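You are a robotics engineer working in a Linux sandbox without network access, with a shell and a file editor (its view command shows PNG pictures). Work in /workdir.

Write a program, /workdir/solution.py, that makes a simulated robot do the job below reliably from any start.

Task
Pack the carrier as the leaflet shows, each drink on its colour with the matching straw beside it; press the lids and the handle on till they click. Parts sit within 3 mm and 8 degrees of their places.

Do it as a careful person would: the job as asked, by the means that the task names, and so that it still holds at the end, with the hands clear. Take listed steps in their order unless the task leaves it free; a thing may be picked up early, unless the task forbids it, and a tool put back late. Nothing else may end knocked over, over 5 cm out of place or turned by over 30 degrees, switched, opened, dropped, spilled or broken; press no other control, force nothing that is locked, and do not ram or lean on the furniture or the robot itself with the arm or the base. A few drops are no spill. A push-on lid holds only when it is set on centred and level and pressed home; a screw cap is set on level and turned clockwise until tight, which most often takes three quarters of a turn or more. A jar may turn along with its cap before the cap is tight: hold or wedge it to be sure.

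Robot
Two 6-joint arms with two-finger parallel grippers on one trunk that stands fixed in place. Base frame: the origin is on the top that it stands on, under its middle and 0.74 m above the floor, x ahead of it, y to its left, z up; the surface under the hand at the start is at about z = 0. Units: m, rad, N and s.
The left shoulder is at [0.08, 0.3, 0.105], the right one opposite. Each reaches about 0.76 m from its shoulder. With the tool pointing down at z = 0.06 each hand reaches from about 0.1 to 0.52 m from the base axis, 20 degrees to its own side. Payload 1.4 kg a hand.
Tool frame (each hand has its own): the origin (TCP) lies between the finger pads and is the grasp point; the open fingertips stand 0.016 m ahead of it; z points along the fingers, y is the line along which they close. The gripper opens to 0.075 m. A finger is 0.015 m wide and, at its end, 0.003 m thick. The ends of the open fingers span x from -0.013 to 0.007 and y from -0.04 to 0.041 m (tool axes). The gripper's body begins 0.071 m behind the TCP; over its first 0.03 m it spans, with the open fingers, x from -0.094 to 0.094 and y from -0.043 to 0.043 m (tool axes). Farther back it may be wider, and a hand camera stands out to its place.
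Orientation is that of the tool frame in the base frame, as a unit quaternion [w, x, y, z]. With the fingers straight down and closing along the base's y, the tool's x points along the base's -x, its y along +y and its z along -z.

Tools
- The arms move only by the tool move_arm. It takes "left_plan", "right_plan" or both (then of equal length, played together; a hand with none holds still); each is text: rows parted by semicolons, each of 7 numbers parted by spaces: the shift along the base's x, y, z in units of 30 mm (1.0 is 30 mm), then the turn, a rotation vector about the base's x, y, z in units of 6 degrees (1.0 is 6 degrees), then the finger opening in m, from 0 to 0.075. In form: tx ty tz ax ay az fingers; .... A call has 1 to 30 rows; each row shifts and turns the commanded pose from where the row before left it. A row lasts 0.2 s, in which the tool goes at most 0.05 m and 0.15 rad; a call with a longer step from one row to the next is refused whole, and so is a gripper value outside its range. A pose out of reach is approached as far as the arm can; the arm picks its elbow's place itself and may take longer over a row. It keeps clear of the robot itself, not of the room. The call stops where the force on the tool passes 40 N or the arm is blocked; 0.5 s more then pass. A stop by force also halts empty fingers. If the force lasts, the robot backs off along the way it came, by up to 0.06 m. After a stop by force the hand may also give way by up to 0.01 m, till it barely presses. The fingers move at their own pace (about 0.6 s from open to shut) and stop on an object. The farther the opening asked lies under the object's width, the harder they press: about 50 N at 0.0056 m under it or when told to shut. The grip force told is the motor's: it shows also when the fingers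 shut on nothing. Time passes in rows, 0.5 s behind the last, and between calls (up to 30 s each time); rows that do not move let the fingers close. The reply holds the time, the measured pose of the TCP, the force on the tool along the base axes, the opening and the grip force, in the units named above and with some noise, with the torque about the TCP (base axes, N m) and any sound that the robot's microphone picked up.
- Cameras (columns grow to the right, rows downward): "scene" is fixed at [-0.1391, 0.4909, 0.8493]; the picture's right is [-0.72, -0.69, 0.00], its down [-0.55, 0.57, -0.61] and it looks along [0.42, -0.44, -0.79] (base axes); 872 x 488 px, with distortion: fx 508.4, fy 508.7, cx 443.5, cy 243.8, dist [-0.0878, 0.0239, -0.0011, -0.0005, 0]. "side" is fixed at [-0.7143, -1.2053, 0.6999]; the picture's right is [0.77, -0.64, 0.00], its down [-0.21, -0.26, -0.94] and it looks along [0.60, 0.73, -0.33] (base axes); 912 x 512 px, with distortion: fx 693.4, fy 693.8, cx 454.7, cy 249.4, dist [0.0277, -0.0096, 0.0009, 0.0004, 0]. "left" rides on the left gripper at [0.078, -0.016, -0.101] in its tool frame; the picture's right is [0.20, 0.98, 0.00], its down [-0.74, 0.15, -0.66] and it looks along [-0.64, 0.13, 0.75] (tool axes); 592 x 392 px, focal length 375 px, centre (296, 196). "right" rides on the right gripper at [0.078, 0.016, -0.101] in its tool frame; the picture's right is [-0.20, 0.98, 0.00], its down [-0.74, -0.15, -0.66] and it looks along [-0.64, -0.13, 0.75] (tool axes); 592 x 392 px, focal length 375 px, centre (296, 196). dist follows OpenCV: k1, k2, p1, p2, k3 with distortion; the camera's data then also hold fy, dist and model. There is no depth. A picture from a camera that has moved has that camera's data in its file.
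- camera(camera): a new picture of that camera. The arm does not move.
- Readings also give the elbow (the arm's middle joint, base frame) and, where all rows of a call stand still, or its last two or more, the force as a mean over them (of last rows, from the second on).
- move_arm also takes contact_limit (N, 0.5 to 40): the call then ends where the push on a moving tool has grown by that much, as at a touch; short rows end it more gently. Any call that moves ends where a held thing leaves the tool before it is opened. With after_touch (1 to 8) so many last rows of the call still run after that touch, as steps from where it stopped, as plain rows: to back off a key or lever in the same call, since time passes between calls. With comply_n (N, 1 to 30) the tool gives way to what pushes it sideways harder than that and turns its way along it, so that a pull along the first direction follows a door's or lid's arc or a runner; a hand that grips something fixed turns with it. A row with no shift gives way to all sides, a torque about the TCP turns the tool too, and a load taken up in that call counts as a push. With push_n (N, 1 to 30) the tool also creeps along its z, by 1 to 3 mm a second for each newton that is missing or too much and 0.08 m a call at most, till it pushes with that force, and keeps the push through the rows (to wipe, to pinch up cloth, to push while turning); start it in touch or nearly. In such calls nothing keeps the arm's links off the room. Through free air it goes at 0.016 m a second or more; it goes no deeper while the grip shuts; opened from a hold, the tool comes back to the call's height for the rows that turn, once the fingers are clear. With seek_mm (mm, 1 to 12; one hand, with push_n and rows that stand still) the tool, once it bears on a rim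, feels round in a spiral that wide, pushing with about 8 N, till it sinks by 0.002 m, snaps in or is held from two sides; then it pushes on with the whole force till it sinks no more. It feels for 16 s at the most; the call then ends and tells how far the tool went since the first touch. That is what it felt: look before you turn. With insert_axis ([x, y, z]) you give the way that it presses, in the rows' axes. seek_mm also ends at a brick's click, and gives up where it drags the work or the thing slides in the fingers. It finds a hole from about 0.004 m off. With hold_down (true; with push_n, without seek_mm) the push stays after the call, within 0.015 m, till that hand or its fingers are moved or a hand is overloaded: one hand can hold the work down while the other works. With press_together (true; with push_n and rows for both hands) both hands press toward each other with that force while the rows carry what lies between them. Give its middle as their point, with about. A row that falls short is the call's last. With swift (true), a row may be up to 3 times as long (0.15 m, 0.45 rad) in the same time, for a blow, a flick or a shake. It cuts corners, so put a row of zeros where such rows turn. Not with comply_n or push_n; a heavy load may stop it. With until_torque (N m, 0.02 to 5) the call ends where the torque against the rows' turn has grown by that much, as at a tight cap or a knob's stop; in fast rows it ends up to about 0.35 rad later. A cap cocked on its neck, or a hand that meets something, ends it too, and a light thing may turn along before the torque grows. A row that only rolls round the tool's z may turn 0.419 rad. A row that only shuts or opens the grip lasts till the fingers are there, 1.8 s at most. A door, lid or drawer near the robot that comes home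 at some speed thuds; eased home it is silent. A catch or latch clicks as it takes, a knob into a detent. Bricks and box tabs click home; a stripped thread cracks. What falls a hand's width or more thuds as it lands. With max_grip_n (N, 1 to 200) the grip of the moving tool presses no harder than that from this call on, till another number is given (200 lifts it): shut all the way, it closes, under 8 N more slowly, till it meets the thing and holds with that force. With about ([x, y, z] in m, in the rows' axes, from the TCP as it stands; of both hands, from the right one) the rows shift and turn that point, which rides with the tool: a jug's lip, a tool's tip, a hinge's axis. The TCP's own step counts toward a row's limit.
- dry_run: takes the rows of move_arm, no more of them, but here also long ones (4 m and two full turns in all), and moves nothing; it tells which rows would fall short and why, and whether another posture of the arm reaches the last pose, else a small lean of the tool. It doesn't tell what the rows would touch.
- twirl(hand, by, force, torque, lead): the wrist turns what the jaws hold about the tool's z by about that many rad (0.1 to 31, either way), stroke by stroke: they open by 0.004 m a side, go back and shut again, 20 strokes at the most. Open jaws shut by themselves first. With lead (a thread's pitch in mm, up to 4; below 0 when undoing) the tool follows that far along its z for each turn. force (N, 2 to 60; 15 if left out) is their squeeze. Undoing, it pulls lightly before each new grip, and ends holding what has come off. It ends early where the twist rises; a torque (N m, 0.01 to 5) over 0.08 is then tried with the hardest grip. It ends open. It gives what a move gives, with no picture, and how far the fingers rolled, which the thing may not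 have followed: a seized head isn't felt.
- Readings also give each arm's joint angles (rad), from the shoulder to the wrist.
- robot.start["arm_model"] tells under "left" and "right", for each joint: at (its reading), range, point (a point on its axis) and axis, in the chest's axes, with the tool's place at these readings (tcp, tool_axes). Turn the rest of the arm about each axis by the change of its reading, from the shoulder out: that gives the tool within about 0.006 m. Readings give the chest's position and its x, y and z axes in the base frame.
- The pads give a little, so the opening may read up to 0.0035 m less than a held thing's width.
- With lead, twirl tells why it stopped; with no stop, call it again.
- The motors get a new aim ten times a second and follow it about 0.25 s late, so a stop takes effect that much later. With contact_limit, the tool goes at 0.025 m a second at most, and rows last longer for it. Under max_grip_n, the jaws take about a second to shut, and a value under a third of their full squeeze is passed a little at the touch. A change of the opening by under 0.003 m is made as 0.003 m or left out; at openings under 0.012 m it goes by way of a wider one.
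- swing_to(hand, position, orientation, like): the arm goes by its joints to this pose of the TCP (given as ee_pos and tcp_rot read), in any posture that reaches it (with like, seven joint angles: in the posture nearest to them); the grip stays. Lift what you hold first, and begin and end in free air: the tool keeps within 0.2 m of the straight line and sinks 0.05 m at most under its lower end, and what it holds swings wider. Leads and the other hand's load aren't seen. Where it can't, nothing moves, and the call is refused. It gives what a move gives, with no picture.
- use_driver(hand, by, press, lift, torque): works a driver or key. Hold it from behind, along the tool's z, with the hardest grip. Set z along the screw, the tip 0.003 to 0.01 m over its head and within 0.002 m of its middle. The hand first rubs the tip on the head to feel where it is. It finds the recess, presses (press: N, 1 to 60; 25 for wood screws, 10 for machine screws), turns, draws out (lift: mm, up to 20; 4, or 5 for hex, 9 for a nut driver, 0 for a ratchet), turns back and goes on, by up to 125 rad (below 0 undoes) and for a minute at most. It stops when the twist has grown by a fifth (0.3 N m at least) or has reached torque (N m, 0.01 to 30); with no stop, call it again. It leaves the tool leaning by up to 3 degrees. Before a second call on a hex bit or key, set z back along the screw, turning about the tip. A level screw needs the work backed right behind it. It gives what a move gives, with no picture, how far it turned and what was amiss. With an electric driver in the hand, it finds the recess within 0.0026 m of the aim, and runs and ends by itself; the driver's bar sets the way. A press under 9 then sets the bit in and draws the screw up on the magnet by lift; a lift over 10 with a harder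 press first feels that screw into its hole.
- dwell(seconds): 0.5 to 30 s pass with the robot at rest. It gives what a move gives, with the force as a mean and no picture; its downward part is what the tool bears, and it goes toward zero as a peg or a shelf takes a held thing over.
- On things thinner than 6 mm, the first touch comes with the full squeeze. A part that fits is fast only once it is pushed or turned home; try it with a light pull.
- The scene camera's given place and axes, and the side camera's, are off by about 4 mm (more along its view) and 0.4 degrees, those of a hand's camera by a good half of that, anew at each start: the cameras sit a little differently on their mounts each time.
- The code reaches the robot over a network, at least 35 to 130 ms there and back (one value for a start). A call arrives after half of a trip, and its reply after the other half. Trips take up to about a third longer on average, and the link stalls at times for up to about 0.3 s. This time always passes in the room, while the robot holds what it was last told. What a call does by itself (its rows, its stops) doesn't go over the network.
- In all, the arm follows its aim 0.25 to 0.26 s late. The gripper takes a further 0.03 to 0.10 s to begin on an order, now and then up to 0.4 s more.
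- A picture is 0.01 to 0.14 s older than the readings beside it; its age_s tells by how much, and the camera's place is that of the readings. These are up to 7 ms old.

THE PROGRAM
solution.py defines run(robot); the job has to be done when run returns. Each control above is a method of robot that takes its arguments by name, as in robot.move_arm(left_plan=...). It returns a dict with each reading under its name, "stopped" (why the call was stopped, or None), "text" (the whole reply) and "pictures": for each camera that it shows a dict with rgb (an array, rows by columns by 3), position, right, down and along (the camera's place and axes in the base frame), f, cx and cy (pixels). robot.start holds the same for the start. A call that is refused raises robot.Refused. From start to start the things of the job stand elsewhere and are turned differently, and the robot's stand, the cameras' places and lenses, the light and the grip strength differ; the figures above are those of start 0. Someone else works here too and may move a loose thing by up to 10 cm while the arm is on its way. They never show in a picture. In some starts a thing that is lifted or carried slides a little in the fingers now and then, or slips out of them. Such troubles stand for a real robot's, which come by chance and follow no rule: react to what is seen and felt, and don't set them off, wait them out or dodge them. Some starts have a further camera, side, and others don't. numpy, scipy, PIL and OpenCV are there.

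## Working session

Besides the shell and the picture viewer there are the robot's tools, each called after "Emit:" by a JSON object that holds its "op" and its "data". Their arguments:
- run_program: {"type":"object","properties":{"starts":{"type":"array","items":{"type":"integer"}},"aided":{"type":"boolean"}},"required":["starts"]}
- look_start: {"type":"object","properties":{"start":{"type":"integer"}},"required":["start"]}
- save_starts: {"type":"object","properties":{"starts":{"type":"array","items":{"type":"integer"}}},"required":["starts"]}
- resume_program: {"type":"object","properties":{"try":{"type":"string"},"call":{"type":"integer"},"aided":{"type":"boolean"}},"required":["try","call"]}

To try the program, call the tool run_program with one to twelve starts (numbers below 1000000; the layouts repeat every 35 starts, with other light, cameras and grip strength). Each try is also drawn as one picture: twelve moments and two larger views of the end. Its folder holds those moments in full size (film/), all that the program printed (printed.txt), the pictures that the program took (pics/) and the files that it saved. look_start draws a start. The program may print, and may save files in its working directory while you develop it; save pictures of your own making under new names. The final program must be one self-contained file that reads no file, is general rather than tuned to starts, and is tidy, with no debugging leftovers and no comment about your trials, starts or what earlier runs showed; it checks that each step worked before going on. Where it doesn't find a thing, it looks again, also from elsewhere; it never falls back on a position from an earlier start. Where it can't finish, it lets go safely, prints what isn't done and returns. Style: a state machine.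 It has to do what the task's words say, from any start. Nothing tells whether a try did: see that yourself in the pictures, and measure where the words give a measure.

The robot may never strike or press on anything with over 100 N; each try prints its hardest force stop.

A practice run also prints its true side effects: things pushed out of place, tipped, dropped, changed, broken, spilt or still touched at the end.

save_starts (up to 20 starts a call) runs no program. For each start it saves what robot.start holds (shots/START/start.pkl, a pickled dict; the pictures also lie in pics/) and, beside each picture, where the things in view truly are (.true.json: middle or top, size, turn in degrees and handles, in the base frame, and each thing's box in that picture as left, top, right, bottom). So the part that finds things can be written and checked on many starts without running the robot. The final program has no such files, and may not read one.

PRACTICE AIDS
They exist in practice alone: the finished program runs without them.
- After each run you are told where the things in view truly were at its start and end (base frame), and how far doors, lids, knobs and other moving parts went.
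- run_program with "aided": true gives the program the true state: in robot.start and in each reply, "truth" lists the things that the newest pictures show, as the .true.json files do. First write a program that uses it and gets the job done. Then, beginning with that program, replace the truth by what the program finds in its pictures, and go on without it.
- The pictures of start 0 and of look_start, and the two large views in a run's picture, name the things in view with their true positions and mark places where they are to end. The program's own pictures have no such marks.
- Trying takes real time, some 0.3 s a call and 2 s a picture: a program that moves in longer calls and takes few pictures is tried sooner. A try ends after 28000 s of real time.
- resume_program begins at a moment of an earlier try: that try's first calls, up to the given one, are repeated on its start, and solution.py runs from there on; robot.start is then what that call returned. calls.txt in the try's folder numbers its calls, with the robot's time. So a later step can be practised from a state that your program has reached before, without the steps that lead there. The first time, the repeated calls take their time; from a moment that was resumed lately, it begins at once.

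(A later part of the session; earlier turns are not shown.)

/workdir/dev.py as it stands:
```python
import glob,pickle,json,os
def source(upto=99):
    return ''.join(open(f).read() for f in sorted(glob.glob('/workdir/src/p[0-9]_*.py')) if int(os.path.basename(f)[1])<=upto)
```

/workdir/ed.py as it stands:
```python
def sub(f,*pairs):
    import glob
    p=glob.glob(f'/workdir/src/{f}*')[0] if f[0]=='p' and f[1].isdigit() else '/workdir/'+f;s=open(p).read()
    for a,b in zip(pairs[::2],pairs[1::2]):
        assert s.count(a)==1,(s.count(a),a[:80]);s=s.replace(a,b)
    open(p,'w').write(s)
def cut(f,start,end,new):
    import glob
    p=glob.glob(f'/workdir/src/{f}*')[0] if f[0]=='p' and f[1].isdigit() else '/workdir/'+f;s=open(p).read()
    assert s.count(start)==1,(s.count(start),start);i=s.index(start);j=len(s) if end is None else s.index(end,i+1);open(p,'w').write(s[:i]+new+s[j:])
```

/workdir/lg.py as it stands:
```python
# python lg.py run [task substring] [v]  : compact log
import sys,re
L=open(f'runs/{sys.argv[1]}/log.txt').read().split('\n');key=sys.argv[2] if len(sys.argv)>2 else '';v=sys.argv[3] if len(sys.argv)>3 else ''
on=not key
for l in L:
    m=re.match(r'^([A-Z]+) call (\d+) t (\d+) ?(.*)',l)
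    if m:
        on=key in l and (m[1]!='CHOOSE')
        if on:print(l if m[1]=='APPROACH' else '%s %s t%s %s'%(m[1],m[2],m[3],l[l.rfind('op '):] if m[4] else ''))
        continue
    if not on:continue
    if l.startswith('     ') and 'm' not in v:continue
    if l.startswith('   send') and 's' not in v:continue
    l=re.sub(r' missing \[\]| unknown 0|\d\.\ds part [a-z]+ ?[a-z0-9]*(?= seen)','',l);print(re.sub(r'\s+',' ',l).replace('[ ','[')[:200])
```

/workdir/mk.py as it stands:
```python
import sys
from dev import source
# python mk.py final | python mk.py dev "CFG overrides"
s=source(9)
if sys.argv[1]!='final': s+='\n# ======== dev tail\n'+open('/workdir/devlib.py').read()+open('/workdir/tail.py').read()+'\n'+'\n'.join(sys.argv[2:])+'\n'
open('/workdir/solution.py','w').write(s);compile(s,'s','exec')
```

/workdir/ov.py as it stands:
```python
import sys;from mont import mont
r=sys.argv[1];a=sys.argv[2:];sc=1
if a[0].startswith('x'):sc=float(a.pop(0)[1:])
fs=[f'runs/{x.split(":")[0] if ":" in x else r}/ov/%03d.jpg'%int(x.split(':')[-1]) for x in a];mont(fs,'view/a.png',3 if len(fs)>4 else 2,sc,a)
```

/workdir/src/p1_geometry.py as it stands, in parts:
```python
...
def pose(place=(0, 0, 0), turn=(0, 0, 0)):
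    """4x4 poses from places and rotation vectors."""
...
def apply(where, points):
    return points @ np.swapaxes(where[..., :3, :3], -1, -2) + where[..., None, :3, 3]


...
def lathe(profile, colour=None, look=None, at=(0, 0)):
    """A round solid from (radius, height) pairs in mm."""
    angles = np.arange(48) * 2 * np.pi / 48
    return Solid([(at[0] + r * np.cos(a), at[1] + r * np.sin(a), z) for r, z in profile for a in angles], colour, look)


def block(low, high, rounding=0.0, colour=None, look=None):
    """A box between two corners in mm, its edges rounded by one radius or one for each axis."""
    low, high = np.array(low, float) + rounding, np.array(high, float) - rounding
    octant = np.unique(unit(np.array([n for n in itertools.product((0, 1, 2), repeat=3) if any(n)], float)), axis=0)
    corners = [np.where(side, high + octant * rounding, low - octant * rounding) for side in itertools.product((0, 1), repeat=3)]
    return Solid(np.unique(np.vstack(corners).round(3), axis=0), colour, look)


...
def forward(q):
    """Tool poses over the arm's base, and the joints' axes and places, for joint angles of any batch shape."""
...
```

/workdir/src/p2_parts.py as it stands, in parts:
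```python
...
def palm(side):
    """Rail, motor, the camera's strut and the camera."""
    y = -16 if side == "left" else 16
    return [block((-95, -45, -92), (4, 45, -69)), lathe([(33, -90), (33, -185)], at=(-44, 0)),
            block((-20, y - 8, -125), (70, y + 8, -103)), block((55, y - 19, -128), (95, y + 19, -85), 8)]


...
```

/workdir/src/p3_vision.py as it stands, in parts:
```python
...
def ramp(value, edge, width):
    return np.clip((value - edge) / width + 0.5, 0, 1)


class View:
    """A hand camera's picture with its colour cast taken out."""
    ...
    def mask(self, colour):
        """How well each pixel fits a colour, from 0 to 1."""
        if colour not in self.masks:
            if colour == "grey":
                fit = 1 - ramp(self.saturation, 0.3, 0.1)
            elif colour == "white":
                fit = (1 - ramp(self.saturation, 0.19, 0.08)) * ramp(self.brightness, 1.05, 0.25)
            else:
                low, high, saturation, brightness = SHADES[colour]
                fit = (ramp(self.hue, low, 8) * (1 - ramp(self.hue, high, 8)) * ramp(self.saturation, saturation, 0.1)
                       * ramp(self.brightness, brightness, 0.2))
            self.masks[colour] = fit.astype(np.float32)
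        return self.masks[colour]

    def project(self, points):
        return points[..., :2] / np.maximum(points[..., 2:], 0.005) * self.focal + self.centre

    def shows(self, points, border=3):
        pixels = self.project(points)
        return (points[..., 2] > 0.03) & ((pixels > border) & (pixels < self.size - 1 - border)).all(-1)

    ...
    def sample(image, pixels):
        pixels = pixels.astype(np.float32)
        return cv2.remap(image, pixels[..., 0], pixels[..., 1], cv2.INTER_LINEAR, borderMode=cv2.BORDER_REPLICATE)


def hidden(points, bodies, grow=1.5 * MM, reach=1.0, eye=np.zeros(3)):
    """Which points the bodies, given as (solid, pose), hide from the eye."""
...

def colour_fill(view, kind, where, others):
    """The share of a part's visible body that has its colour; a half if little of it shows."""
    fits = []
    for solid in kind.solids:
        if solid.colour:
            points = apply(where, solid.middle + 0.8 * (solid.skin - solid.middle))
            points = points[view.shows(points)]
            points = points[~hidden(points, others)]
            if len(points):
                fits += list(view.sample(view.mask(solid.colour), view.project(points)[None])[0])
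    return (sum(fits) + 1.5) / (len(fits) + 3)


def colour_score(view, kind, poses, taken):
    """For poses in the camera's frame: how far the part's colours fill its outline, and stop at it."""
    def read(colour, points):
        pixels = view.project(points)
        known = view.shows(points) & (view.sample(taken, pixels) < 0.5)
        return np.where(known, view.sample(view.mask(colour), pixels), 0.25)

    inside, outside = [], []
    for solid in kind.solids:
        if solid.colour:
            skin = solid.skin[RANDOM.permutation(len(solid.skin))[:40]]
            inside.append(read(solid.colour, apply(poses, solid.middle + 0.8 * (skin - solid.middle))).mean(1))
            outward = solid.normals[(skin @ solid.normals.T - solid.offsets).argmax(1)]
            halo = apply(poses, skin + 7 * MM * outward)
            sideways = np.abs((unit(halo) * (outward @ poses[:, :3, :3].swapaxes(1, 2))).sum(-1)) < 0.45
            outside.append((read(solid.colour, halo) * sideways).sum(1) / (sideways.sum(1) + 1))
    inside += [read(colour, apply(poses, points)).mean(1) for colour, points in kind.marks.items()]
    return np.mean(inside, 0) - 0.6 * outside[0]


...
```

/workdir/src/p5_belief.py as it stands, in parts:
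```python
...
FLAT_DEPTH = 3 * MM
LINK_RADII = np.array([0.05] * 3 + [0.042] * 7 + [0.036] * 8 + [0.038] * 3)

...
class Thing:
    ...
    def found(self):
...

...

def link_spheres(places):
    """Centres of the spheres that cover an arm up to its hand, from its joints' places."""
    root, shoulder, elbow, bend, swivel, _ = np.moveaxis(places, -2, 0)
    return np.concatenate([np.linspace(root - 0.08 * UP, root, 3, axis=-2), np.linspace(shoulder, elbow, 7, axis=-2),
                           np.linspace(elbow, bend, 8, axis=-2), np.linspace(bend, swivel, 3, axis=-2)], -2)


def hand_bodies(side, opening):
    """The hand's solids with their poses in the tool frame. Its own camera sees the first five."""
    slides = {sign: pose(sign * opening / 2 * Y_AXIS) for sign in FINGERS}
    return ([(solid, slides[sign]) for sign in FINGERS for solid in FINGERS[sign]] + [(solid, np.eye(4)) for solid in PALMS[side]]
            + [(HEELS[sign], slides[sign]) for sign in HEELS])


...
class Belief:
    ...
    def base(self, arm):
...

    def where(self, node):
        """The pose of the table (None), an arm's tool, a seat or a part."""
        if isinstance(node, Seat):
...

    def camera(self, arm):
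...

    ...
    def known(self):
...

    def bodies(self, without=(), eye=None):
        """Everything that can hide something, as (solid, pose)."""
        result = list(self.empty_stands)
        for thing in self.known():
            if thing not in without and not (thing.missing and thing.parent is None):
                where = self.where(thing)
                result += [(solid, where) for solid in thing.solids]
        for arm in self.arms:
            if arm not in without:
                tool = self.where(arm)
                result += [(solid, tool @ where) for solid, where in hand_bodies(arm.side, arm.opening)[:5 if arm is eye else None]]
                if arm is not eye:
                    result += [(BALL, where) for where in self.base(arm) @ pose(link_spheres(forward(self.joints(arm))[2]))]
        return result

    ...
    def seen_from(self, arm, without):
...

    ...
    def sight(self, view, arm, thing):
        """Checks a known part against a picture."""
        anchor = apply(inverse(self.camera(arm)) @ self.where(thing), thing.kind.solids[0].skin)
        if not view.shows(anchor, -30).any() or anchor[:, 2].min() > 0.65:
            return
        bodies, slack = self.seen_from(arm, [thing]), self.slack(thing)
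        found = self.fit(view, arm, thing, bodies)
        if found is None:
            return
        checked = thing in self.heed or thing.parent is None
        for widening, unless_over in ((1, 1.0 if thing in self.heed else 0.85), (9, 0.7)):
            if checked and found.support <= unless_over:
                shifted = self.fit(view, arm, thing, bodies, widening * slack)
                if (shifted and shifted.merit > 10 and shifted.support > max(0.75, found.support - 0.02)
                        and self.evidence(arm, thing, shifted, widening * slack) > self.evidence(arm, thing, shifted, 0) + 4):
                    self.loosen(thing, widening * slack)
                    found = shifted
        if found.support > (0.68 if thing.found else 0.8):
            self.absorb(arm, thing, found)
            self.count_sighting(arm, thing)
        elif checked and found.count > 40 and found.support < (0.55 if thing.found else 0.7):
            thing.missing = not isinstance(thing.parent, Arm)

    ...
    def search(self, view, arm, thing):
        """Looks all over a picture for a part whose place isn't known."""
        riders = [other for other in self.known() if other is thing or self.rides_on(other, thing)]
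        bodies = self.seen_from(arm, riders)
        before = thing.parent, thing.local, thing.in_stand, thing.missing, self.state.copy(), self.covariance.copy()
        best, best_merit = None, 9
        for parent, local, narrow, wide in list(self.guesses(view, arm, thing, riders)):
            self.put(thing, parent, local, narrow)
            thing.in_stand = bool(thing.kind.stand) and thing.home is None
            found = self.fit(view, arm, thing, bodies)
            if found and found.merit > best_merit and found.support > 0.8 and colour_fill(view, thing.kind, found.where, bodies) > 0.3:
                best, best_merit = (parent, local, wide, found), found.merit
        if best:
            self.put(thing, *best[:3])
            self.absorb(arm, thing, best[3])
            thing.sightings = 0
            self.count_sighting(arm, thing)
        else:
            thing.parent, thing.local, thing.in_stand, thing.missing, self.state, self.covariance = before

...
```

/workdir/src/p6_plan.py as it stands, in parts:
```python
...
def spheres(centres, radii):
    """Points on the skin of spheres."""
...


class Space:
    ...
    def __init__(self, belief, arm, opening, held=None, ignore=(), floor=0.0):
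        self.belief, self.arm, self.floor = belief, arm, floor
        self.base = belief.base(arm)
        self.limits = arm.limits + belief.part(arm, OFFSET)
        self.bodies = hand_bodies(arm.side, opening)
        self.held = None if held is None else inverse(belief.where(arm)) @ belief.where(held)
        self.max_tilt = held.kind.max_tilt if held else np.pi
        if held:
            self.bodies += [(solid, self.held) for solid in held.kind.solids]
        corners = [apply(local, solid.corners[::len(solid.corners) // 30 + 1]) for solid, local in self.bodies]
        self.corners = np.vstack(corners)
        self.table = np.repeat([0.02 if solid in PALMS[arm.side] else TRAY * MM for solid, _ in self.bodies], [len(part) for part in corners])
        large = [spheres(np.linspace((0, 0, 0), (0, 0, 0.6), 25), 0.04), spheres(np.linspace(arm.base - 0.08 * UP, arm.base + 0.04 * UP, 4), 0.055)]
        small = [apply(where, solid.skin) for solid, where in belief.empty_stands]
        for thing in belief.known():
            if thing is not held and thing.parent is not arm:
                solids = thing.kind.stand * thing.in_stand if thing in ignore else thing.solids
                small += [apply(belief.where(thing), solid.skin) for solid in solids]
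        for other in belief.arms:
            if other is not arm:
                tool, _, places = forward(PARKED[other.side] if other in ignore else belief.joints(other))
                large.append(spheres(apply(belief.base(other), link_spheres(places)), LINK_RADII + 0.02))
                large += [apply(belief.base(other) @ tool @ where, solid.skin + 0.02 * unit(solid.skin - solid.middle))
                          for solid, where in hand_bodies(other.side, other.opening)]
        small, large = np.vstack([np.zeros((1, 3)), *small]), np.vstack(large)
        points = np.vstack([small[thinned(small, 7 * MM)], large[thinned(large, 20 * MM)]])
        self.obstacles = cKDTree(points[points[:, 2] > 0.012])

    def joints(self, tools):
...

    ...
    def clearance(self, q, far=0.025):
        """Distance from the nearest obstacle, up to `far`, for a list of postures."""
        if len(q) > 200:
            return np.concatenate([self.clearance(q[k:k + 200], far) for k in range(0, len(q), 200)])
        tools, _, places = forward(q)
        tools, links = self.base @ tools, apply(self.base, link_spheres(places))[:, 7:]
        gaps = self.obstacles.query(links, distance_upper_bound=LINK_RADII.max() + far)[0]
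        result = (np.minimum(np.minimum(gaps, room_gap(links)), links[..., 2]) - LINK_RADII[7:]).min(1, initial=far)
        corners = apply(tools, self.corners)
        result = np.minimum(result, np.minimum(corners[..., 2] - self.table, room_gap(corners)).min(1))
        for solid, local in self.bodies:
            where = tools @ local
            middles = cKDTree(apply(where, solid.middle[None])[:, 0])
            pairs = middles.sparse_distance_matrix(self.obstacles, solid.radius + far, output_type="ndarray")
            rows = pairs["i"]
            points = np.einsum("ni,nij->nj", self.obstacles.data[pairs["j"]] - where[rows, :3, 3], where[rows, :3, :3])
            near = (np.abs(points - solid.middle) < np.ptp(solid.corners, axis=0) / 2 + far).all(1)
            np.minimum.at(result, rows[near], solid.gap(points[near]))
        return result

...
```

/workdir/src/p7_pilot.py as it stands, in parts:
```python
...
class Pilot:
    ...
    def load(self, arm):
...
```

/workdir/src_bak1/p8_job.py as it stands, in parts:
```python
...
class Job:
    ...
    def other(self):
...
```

View /workdir/view/a.png

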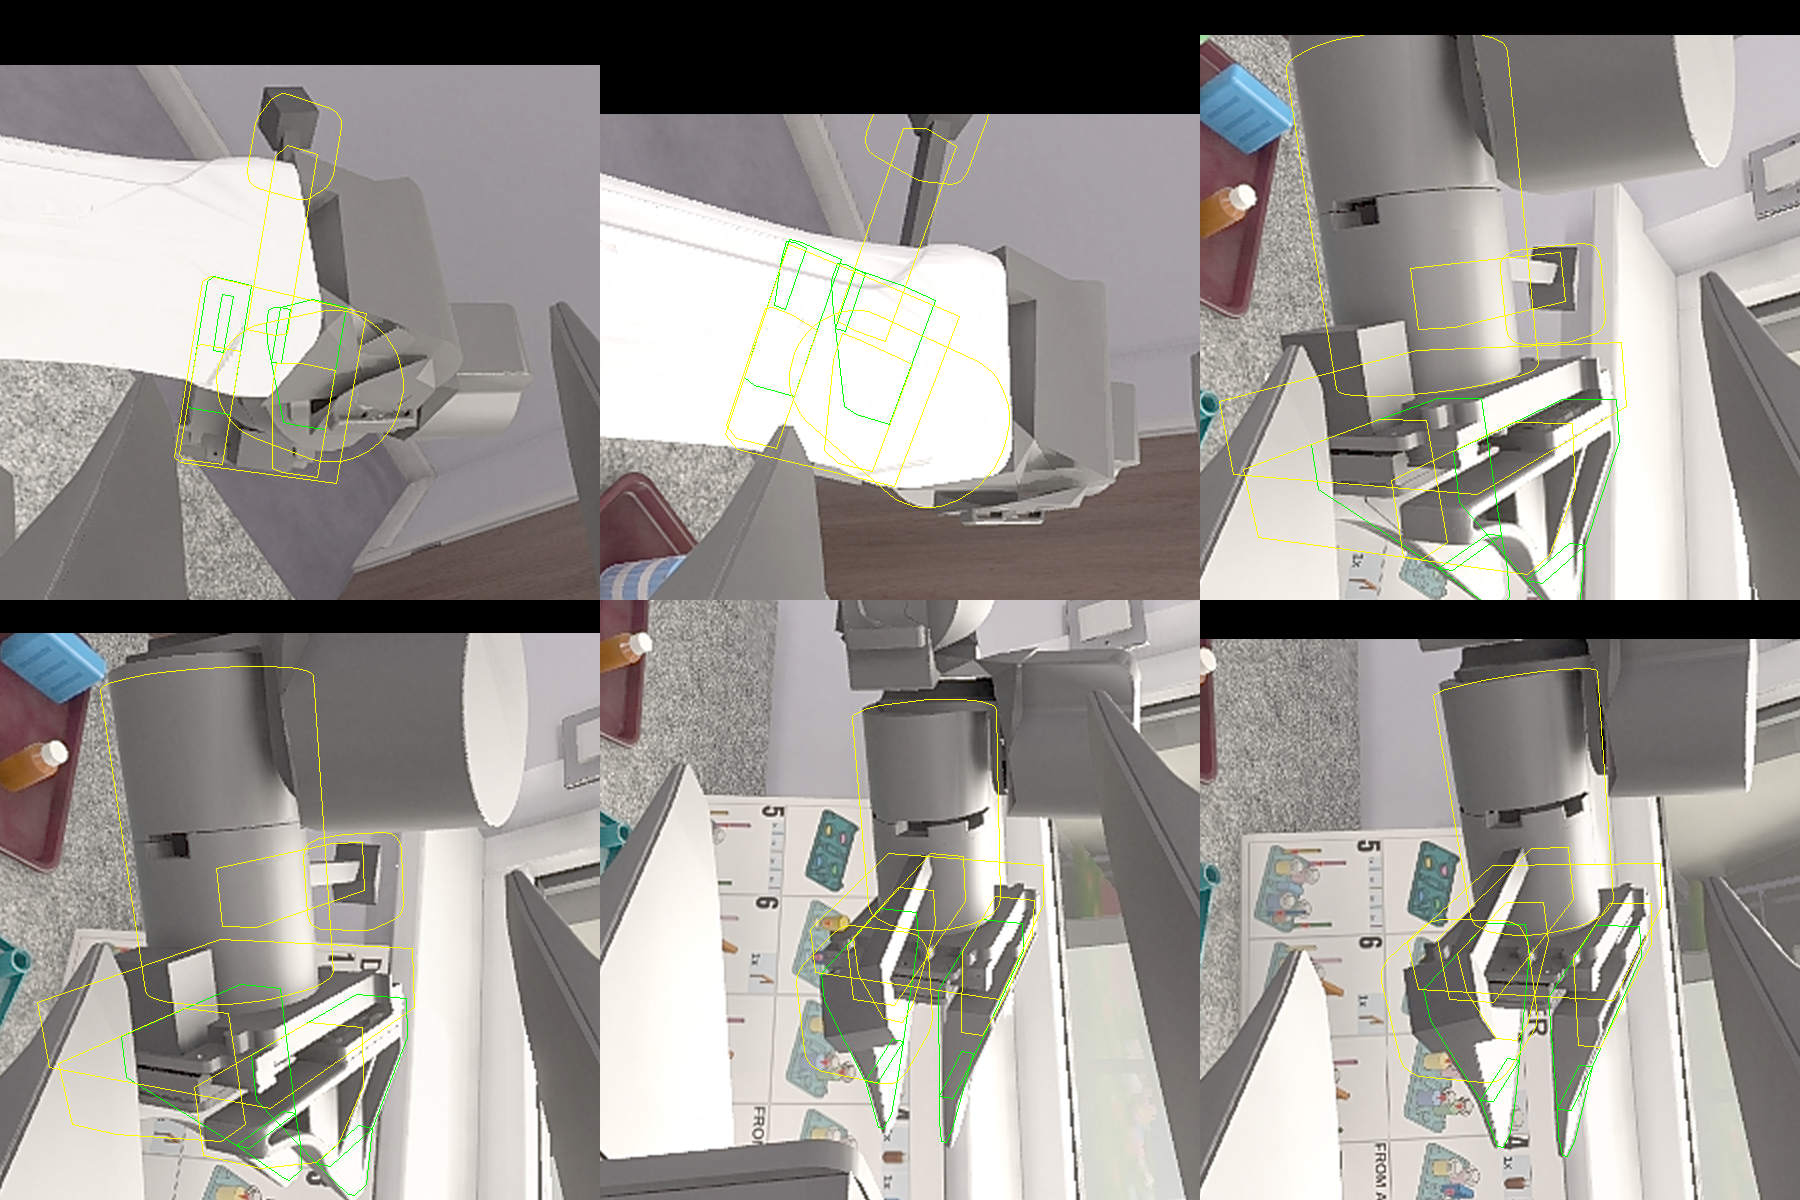

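```bash
cd /workdir && grep -n "link_spheres" src/* devlib.py tail.py | cut -c1-220; python - <<'E'
from ed import *
sub('p2','block((-95, -45, -92), (4, 45, -69)), lathe([(33, -90), (33, -185)]','block((-95, -45, -105), (4, 45, -69)), lathe([(33, -100), (33, -190)]',
'block((55, y - 19, -128), (95, y + 19, -85), 8)]','block((60, y - 16, -124), (95, y + 16, -85), 5)]')
cut('p5','def link_spheres(places):','def hand_bodies','''def link_spheres(q):
    """Centres of the spheres that cover an arm up to its hand; the last is for the wrist's motor."""
    _, axes, places = forward(q)
    root, shoulder, elbow, bend, swivel, _ = np.moveaxis(places, -2, 0)
    stretches = ((root - 0.08 * UP, root, 3), (shoulder, elbow, 7), (elbow, bend, 8), (bend, swivel + 0.04 * axes[..., 4, :], 3), (swivel, swivel, 1))
    return np.concatenate([np.linspace(*stretch, axis=-2) for stretch in stretches], -2)


''')
sub('p5','''; the last is for the wrist's motor.''','.','[0.038] * 3)','[0.04] * 4)','link_spheres(forward(self.joints(arm))[2])','link_spheres(self.joints(arm))')
sub('p6','''                tool, _, places = forward(PARKED[other.side] if other in ignore else belief.joints(other))
                large.append(spheres(apply(belief.base(other), link_spheres(places)), LINK_RADII + 0.02))
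                large += [apply(belief.base(other) @ tool @ where,''','''                q = PARKED[other.side] if other in ignore else belief.joints(other)
                large.append(spheres(apply(belief.base(other), link_spheres(q)), LINK_RADII + 0.02))
                large += [apply(belief.base(other) @ forward(q)[0] @ where,''','''        tools, _, places = forward(q)
        tools, links = self.base @ tools, apply(self.base, link_spheres(places))[:, 7:]
''','''        tools, links = self.tools(q), apply(self.base, link_spheres(q))[:, 7:]
''')
E
python mk.py dev MAX_REC=12; OMP_NUM_THREADS=1 timeout 550 python tplan.py 29 1 7; python lg.py 013_start2 "" m | sed -n '/look 11 /,/look 21 /p' | cut -c1-150 | head -90
```

```text
src/p5_belief.py:48:def link_spheres(places):
src/p5_belief.py:195:                    result += [(BALL, where) for where in self.base(arm) @ pose(link_spheres(forward(self.joints(arm))[2]))]
src/p6_plan.py:46:                large.append(spheres(apply(belief.base(other), link_spheres(places)), LINK_RADII + 0.02))
src/p6_plan.py:72:        tools, links = self.base @ tools, apply(self.base, link_spheres(places))[:, 7:]
29  |dri l7 l7 l15 l15 |lid l22 r22 r15 r15 |bot l15@76 |ice l15 |str r22@135 r45@135 r15@100 r38@100 |han r22SPOT[ 0.31 -0.21]75@0x 9s
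1  |dri l15 l22 l7 l15 |lid r22 r15 r22 r38 |bot l22@76 |ice l15 |str r53@115 r30@135 r30@100 r15@100 |han r38@0x 9s
7  |dri l7 l15 l7 l7 |lid l15 l15 l7 l22 |bot l-0@53 |ice l22 |str l45@135 l38@115 l45@115 r22@100 |han l68@0x 8s
 look 11 right 0.5s 
SURVEY 26 t56 
 lid 2 n 33 sup 0.97 nis 3 [0.2 -1.9 3. ] [-0.4 -0.1 0. ]
 lid 3 n 124 sup 0.94 nis 1 [-0.2 -0.4 0.3] [-0.1 0. -0. ]
 lid 4 n 132 sup 0.94 nis 1 [-0. -0.2 0.4] [-0.2 0.1 0. ]
 green straw n 40 sup 0.75 nis 1 [-0.1 -0.5 -0. ] [-0.2 0.2 -0. ]
 blue straw n 71 sup 0.99 nis 1 [0.2 -0.5 -1.1] [-0.3 -0.6 -0. ]
 yellow straw n 64 sup 0.98 nis 1 [-0.2 -0.1 -0.5] [-0.3 0.5 0. ]
 pink straw n 67 sup 0.97 nis 1 [0.1 -0.5 -0.5] [-0.5 -0. -0. ]
 handle n 131 sup 0.99 nis 1 [-0.4 -0.4 -0.4] [-0.1 0.2 0.3]
 look 12 left 0.4s 
SURVEY 28 t62 
 lid 4 n 28 sup 0.71 nis 0 [-0.5 0.1 -0.4] [0. 0. 0.]
 yellow straw n 42 sup 1.00 nis 1 [0.4 0.2 0.7] [-0.1 -0.3 0. ]
 handle n 76 sup 0.92 nis 1 [-0.8 -0.3 0.3] [-0.2 0.4 0. ]
 look 13 right 0.3s 
SURVEY 30 t66 
 carrier n 26 sup 0.85 nis 1 [-0.3 0.3 0.3] [-0. 0.1 -0. ]
 lid 2 n 123 sup 1.00 nis 1 [-0.8 -0.5 -0.5] [-0.1 0.1 -0.1]
 lid 3 n 118 sup 0.99 nis 0 [-0.1 -0.1 0.2] [-0.1 0. -0. ]
 lid 4 n 115 sup 0.95 nis 1 [0.1 -0.1 0.5] [-0.1 0. 0. ]
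 green straw n 43 sup 1.00 nis 4 [-1.1 -0.4 -0.1] [-0.1 0.7 -0. ]
 blue straw n 68 sup 1.00 nis 2 [-0.6 -0.2 -0.3] [-0.1 -0.2 -0. ]
 yellow straw n 63 sup 1.00 nis 1 [-0.5 -0. -0.2] [0. 0.3 -0. ]
 pink straw n 67 sup 1.00 nis 3 [-0.5 -0.3 0.1] [-0.1 0.3 -0. ]
 handle n 126 sup 1.00 nis 6 [-0.5 -0.5 0.3] [-0.2 0.3 0.1]
 look 14 left 0.4s 
SURVEY 32 t72 
 green drink n 24 sup 0.96 nis 3 [1.5 0.3 1. ] [0.1 -0.2 0. ]
 look 15 left 0.2s 
SURVEY 34 t78 
 lid 4 n 35 sup 1.00 nis 1 [-1.2 0.2 -0.2] [-0. 0.2 0. ]
 handle n 48 sup 0.71 nis 2 [1.1 0.6 0.2] [0. -0.2 -0.1]
 look 16 right 0.3s 
SURVEY 36 t82 
 look 17 left 0.1s 
SURVEY 38 t84 
 carrier n 359 sup 1.00 nis 2 [-1.1 -0.1 1.1] [-0.1 0.1 -0.1]
 green drink n 30 sup 0.93 nis 4 [0.7 -0.1 0.9] [0.1 0. -0.1]
 blue drink n 46 sup 1.00 nis 0 [0. -0.1 0.1] [-0. -0. 0.]
 yellow drink n 154 sup 0.99 nis 1 [0.2 -0.1 0.2] [0. 0. -0.]
 pink drink n 158 sup 0.99 nis 0 [-0. 0. 0.1] [-0. 0. -0.]
 lid 4 n 28 sup 0.75 nis 2 [-0.6 0.1 -0.7] [0.1 -0. -0. ]
 bottle n 41 sup 1.00 nis 1 [0.1 -0.1 -0.3] [-0. -0. -0.]
 look 18 right 0.4s 
SURVEY 40 t91 
 carrier n 161 sup 0.99 nis 1 [-0.3 -0.4 0.4] [-0.1 0. -0. ]
 yellow drink n 71 sup 1.00 nis 0 [-0. 0. 0.1] [0. 0.1 -0. ]
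 pink drink n 135 sup 0.99 nis 0 [-0.1 0. 0.1] [-0.1 0. 0. ]
 look 19 right 0.3s 
SURVEY 42 t95 
 green drink n 98 sup 0.89 nis 1 [0.5 1. 0.1] [-0. -0.2 0. ]
 blue drink n 150 sup 1.00 nis 0 [0.3 0.2 0. ] [-0. -0. -0.]
 look 20 left 0.5s missing ['lid 1']
SURVEY 44 t98 
 lid 1 n 43 sup 0.84 nis 2 [7. 1.7 0.1] [0.1 -0. -0. ]
 look 21 right 0.2s 
```

```bash
cd /workdir && python ov.py 013_start2 3 12 13 15 20 21; python - <<'E'
from rp import *
for k in (4,12,21):
    d=load(f'runs/013_start2/st/look{k:03d}.pkl');b=d['job'].belief
    print(k,[(t.name,(b.where(t)[:3,3]*1000).round(),t.sightings) for t in b.known() if t.kind is LID])
E
grep -n "lid 1" runs/013_start2/log.txt | cut -c1-120 | head
```

```text
4 [('lid 1', array([ 21., 417.,   3.]), 1)]
12 [('lid 1', array([ 21., 419.,   3.]), 1), ('lid 2', array([ 357., -211.,    3.]), 3), ('lid 3', array([ 357., -299.,    3.]), 3), ('lid 4', array([ 262., -299.,    3.]), 1)]
21 [('lid 1', array([ 21., 419.,   3.]), 1), ('lid 2', array([ 357., -211.,    3.]), 5), ('lid 3', array([ 357., -299.,    3.]), 5), ('lid 4', array([ 262., -299.,    3.]), 6)]
18:     lid 1 n 47 sup 0.83 nis 0 [-10.3  13.6   0.3] [0. 0. 0.]
135:  look 20 left 0.5s  missing ['lid 1'] unknown 0
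137:     lid 1 n 43 sup 0.84 nis 2 [7.  1.7 0.1] [ 0.1 -0.  -0. ]
```

View /workdir/view/a.png

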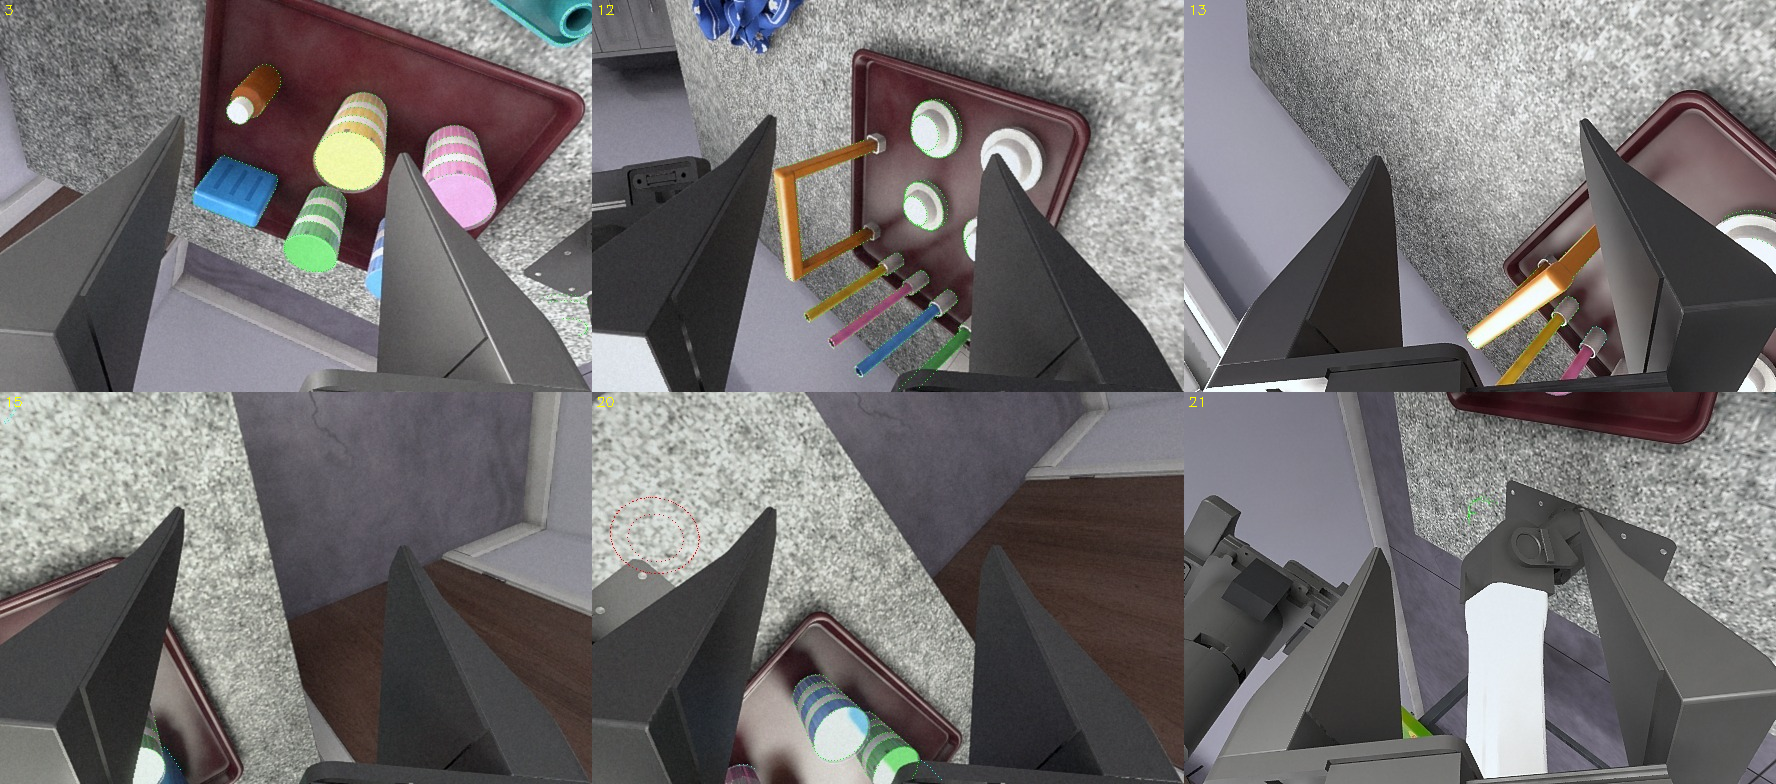

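```bash
cd /workdir && python - <<'E'
from ed import *
sub('p3','''                fit = (1 - ramp(self.saturation, 0.19, 0.08)) * ramp(self.brightness, 1.05, 0.25)
''','''                speckle = cv2.medianBlur(np.abs(self.brightness - cv2.medianBlur(self.brightness, 5)), 5)
                fit = (1 - ramp(self.saturation, 0.19, 0.08)) * ramp(self.brightness, 1.05, 0.25) * (1 - ramp(speckle, 0.02, 0.02))
''')
E
cat > an32.py <<'E'
from rp import *
np.set_printoptions(precision=3,suppress=True,linewidth=200)
for run in sys.argv[1:]:
    A=[];B=[];SA=[];SB=[]
    for f in sorted(glob.glob(f'runs/{run}/st/look*.pkl'))[2:60:2]:
        d=load(f);j=d['job'];b=j.belief;arm=[a for a in j.arms if a.side==d['side']][0];v=View(d['pic'])
        if b.carrier.local is None:continue
        sp=cv2.medianBlur(np.abs(v.brightness - cv2.medianBlur(v.brightness, 5)), 5);C=inverse(b.camera(arm))
        def ev(W,bodies,L,S):
            P=apply(W,LID.skin*.8);ok=v.shows(P);ok[ok]=~hidden(P[ok],bodies)
            if ok.mean()>.5 and norm(W[:3,3])<.5:L.append(colour_fill(v,LID,W,bodies));S.append(np.median(v.sample(sp,v.project(P[ok])[None])))
        for t in b.known():
            if t.kind is LID and t.parent is None and t.sightings>2:ev(C@b.where(t),b.seen_from(arm,[t]),A,SA)
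        bodies=b.seen_from(arm,[])
        for k in range(8):ev(C@pose([RANDOM.uniform(0.03,.14),RANDOM.uniform(-.6,.6),0]),bodies,B,SB)
    pc=lambda x,q:np.percentile(x,q) if x else None
    print(run,len(A),'lid fill',pc(A,[0,10,50]),'speckle',pc(SA,[50,90,100]),'| granite',len(B),pc(B,[50,90,100]),pc(SB,[0,10,50]))
E
OMP_NUM_THREADS=1 timeout 550 python an32.py 013_start2 012_start1 012_start7 012_start10 012_start29
```

```text
013_start2 0 lid fill None speckle None | granite 4 [0.045 0.266 0.351] [0.023 0.029 0.045]
012_start1 25 lid fill [0.563 0.749 0.867] speckle [0.003 0.004 0.004] | granite 0 None None
012_start7 14 lid fill [0.755 0.78  0.89 ] speckle [0.002 0.002 0.005] | granite 0 None None
012_start10 12 lid fill [0.546 0.592 0.895] speckle [0.004 0.004 0.004] | granite 3 [0.044 0.072 0.079] [0.023 0.026 0.039]
012_start29 11 lid fill [0.869 0.873 0.882] speckle [0.005 0.005 0.006] | granite 0 None None
```

```bash
cd /workdir && python - <<'E'
from ed import *
sub('p3','ramp(speckle, 0.02, 0.02)','ramp(speckle, 0.016, 0.012)')
sub('p5','''        if found.support > (0.68 if thing.found else 0.8):
''','''        if found.support > 0.68 if thing.found else convincing(view, thing.kind, found, bodies):
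''','''            if found and found.merit > best_merit and found.support > 0.8 and colour_fill(view, thing.kind, found.where, bodies) > 0.3:
''','''            if found and found.merit > best_merit and convincing(view, thing.kind, found, bodies):
''','''found.support < (0.55 if thing.found else 0.7):''','''found.support < (0.55 if thing.found else 0.75):''')
cut('p3','def colour_fill(','def colour_score','''def convincing(view, kind, found, others):
    """Whether a match is good enough for a part whose place is in doubt: edges nearly all round, and its colours inside."""
    fits = []
    for solid in kind.solids:
        if solid.colour:
            points = apply(found.where, solid.middle + 0.8 * (solid.skin - solid.middle))
            points = points[view.shows(points)]
            points = points[~hidden(points, others)]
            if len(points):
                fits += list(view.sample(view.mask(solid.colour), view.project(points)[None])[0])
    return found.support > 0.8 and (sum(fits) + 1.5) / (len(fits) + 3) > 0.3


''')
E
python mk.py dev MAX_REC=12
```

```text
(no output)
```

Emit:
{"op": "run_program", "data": {"starts": [7,1,29,4], "aided": true}}

```text
start 7: the program ran to its end; ended at 797 s after 511 calls; force stops 0; side effects: none; picture: runs/014_start7/film.png
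truly, at the start (base frame, m): cup carrier middle [0.335, 0.224, 0.022], turned -85.0 degrees; jelly drink middle [0.251, 0.487, 0.046], turned -86.0 degrees; wide straw middle [0.47, -0.085, 0.078], turned -90.0 degrees; jelly drink middle [0.327, 0.608, 0.046], turned -86.0 degrees; wide straw middle [0.47, 0.005, 0.078], turned -90.0 degrees; jelly drink middle [0.336, 0.494, 0.046], turned -86.0 degrees; wide straw middle [0.47, -0.13, 0.078], turned -90.0 degrees; jelly drink middle [0.242, 0.602, 0.046], turned -86.0 degrees; wide straw middle [0.47, -0.04, 0.078], turned -90.0 degrees; tall ice pack middle [0.422, 0.616, 0.038], turned -86.0 degrees; syrup bottle middle [0.43, 0.501, 0.039], turned -86.0 degrees; drink lid middle [0.265, -0.007, 0.014], turned -90.0 degrees; drink lid middle [0.265, -0.095, 0.014], turned -90.0 degrees; drink lid middle [0.36, -0.007, 0.014], turned -90.0 degrees; drink lid middle [0.36, -0.095, 0.014], turned -90.0 degrees; carrier handle middle [0.38, -0.18, 0.074], turned -90.0 degrees
truly, at the end (base frame, m): cup carrier middle [0.335, 0.224, 0.022], turned -85.0 degrees; jelly drink middle [0.373, 0.289, 0.05], turned -111.0 degrees; wide straw middle [0.392, 0.34, 0.082], turned -69.0 degrees; jelly drink middle [0.383, 0.167, 0.05], turned -156.0 degrees; wide straw middle [0.41, 0.118, 0.082], turned -55.0 degrees; jelly drink middle [0.287, 0.281, 0.05], turned -125.0 degrees; wide straw middle [0.261, 0.329, 0.082], turned -10.0 degrees; jelly drink middle [0.298, 0.16, 0.05], turned -171.0 degrees; wide straw middle [0.279, 0.107, 0.082], turned -55.0 degrees; tall ice pack middle [0.335, 0.224, 0.042], turned -85.0 degrees; syrup bottle middle [0.344, 0.118, 0.043], turned 55.0 degrees; drink lid middle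 [0.373, 0.289, 0.097], turned -38.0 degrees; drink lid middle [0.298, 0.16, 0.097], turned -11.0 degrees; drink lid middle [0.383, 0.167, 0.097], turned -25.0 degrees; drink lid middle [0.287, 0.281, 0.097], turned -68.0 degrees; carrier handle middle [0.335, 0.224, 0.078], turned -85.0 degrees
handle: set down, to be gripped anew
done 15 calls 511 looks 142

start 1: the program ran to its end; ended at 982 s after 597 calls; force stops 0; side effects: none; picture: runs/014_start1/film.png
truly, at the start (base frame, m): cup carrier middle [0.394, 0.045, 0.022], turned -87.0 degrees; jelly drink middle [0.224, 0.309, 0.046], turned -90.0 degrees; wide straw middle [0.47, -0.285, 0.078], turned -90.0 degrees; jelly drink middle [0.309, 0.424, 0.046], turned -90.0 degrees; wide straw middle [0.47, -0.195, 0.078], turned -90.0 degrees; jelly drink middle [0.309, 0.309, 0.046], turned -90.0 degrees; wide straw middle [0.47, -0.331, 0.078], turned -90.0 degrees; jelly drink middle [0.224, 0.424, 0.046], turned -90.0 degrees; wide straw middle [0.47, -0.24, 0.078], turned -90.0 degrees; tall ice pack middle [0.404, 0.424, 0.038], turned -90.0 degrees; syrup bottle middle [0.404, 0.309, 0.039], turned -90.0 degrees; drink lid middle [0.265, -0.207, 0.014], turned -90.0 degrees; drink lid middle [0.265, -0.295, 0.014], turned -90.0 degrees; drink lid middle [0.36, -0.207, 0.014], turned -90.0 degrees; drink lid middle [0.36, -0.295, 0.014], turned -90.0 degrees; carrier handle middle [0.38, -0.38, 0.074], turned -90.0 degrees
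truly, at the end (base frame, m): cup carrier middle [0.394, 0.045, 0.022], turned -87.0 degrees; jelly drink middle [0.433, 0.109, 0.05], turned -147.0 degrees; wide straw middle [0.454, 0.16, 0.082], turned -27.0 degrees; jelly drink middle [0.438, -0.013, 0.05], turned -162.0 degrees; wide straw middle [0.464, -0.062, 0.082], turned -66.0 degrees; jelly drink middle [0.347, 0.106, 0.05], turned -117.0 degrees; wide straw middle [0.323, 0.153, 0.082], turned -13.0 degrees; jelly drink middle [0.354, -0.016, 0.05], turned -147.0 degrees; wide straw middle [0.333, -0.068, 0.082], turned -117.0 degrees; tall ice pack middle [0.394, 0.045, 0.042], turned -87.0 degrees; syrup bottle middle [0.398, -0.062, 0.043], turned -117.0 degrees; drink lid middle [0.433, 0.109, 0.097], turned -57.0 degrees; drink lid middle [0.347, 0.106, 0.097], turned -73.0 degrees; drink lid middle [0.438, -0.013, 0.097], turned -88.0 degrees; drink lid middle [0.354, -0.016, 0.097], turned -10.0 degrees; carrier handle middle [0.394, 0.045, 0.078], turned -87.0 degrees
green straw: the part doesn't go in
done 15 calls 597 looks 166

start 29: the program ran to its end; ended at 1150 s after 678 calls; force stops 0; side effects: none; picture: runs/014_start29/film.png
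truly, at the start (base frame, m): cup carrier middle [0.33, 0.047, 0.022], turned 39.0 degrees; jelly drink middle [0.244, 0.294, 0.046], turned -88.0 degrees; wide straw middle [0.47, -0.285, 0.078], turned -90.0 degrees; jelly drink middle [0.325, 0.412, 0.046], turned -88.0 degrees; wide straw middle [0.47, -0.195, 0.078], turned -90.0 degrees; jelly drink middle [0.329, 0.297, 0.046], turned -88.0 degrees; wide straw middle [0.471, -0.33, 0.078], turned -90.0 degrees; jelly drink middle [0.24, 0.409, 0.046], turned -88.0 degrees; wide straw middle [0.47, -0.24, 0.078], turned -90.0 degrees; tall ice pack middle [0.42, 0.416, 0.038], turned -88.0 degrees; syrup bottle middle [0.424, 0.301, 0.039], turned -88.0 degrees; drink lid middle [0.265, -0.207, 0.014], turned -90.0 degrees; drink lid middle [0.265, -0.295, 0.014], turned -90.0 degrees; drink lid middle [0.36, -0.207, 0.014], turned -90.0 degrees; drink lid middle [0.36, -0.295, 0.014], turned -90.0 degrees; carrier handle middle [0.38, -0.38, 0.074], turned -90.0 degrees
truly, at the end (base frame, m): cup carrier middle [0.33, 0.047, 0.022], turned 39.0 degrees; jelly drink middle [0.256, 0.044, 0.05], turned -139.0 degrees; wide straw middle [0.203, 0.029, 0.082], turned -67.0 degrees; jelly drink middle [0.35, 0.121, 0.05], turned -153.0 degrees; wide straw middle [0.375, 0.169, 0.082], turned -50.0 degrees; jelly drink middle [0.309, -0.023, 0.05], turned -140.0 degrees; wide straw middle [0.285, -0.074, 0.082], turned -51.0 degrees; jelly drink middle [0.404, 0.054, 0.05], turned -153.0 degrees; wide straw middle [0.458, 0.066, 0.082], turned -51.0 degrees; tall ice pack middle [0.33, 0.048, 0.042], turned -141.0 degrees; syrup bottle middle [0.414, 0.115, 0.043], turned -93.0 degrees; drink lid middle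 [0.35, 0.121, 0.097], turned -32.0 degrees; drink lid middle [0.309, -0.023, 0.097], turned -21.0 degrees; drink lid middle [0.404, 0.054, 0.097], turned -65.0 degrees; drink lid middle [0.256, 0.044, 0.097], turned -34.0 degrees; carrier handle middle [0.331, 0.047, 0.079], turned -141.0 degrees
lid of the green drink: the part isn't where it was
lid of the green drink: the part doesn't go in
handle: set down, to be gripped anew
handle: set down, to be gripped anew
handle: the part isn't where it was
handle: the part isn't where it was
handle: the part isn't where it was
handle: the part isn't where it was
handle: the part isn't where it was
handle: the part isn't where it was
handle: the part isn't where it was
handle: the part isn't where it was
not done: handle
done 14 calls 678 looks 203

start 4: the program ran to its end; ended at 851 s after 508 calls; force stops 0; side effects: none; picture: runs/014_start4/film.png
truly, at the start (base frame, m): cup carrier middle [0.363, 0.083, 0.022], turned -96.0 degrees; jelly drink middle [0.249, 0.346, 0.046], turned -86.0 degrees; wide straw middle [0.47, -0.235, 0.078], turned -90.0 degrees; jelly drink middle [0.325, 0.466, 0.046], turned -86.0 degrees; wide straw middle [0.47, -0.145, 0.078], turned -90.0 degrees; jelly drink middle [0.333, 0.352, 0.046], turned -86.0 degrees; wide straw middle [0.47, -0.28, 0.078], turned -90.0 degrees; jelly drink middle [0.24, 0.46, 0.046], turned -86.0 degrees; wide straw middle [0.47, -0.19, 0.078], turned -90.0 degrees; tall ice pack middle [0.42, 0.473, 0.038], turned -86.0 degrees; syrup bottle middle [0.428, 0.358, 0.039], turned -86.0 degrees; drink lid middle [0.265, -0.157, 0.014], turned -90.0 degrees; drink lid middle [0.265, -0.245, 0.014], turned -90.0 degrees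; drink lid middle [0.36, -0.157, 0.014], turned -90.0 degrees; drink lid middle [0.36, -0.245, 0.014], turned -90.0 degrees; carrier handle middle [0.38, -0.33, 0.074], turned -90.0 degrees
truly, at the end (base frame, m): cup carrier middle [0.363, 0.083, 0.022], turned -96.0 degrees; jelly drink middle [0.411, 0.14, 0.05], turned -122.0 degrees; wide straw middle [0.44, 0.187, 0.082], turned -36.0 degrees; jelly drink middle [0.399, 0.019, 0.05], turned -152.0 degrees; wide straw middle [0.418, -0.035, 0.082], turned 54.0 degrees; jelly drink middle [0.326, 0.149, 0.05], turned -136.0 degrees; wide straw middle [0.309, 0.2, 0.082], turned 24.0 degrees; jelly drink middle [0.314, 0.028, 0.05], turned -168.0 degrees; wide straw middle [0.287, -0.021, 0.082], turned -51.0 degrees; tall ice pack middle [0.364, 0.082, 0.042], turned -96.0 degrees; syrup bottle middle [0.353, -0.023, 0.043], turned -152.0 degrees; drink lid middle [0.399, 0.019, 0.097], turned -65.0 degrees; drink lid middle [0.314, 0.028, 0.097], turned -53.0 degrees; drink lid middle [0.411, 0.14, 0.097], turned -34.0 degrees; drink lid middle [0.326, 0.149, 0.097], turned -34.0 degrees; carrier handle middle [0.363, 0.083, 0.078], turned -96.0 degrees
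done 15 calls 508 looks 144
```

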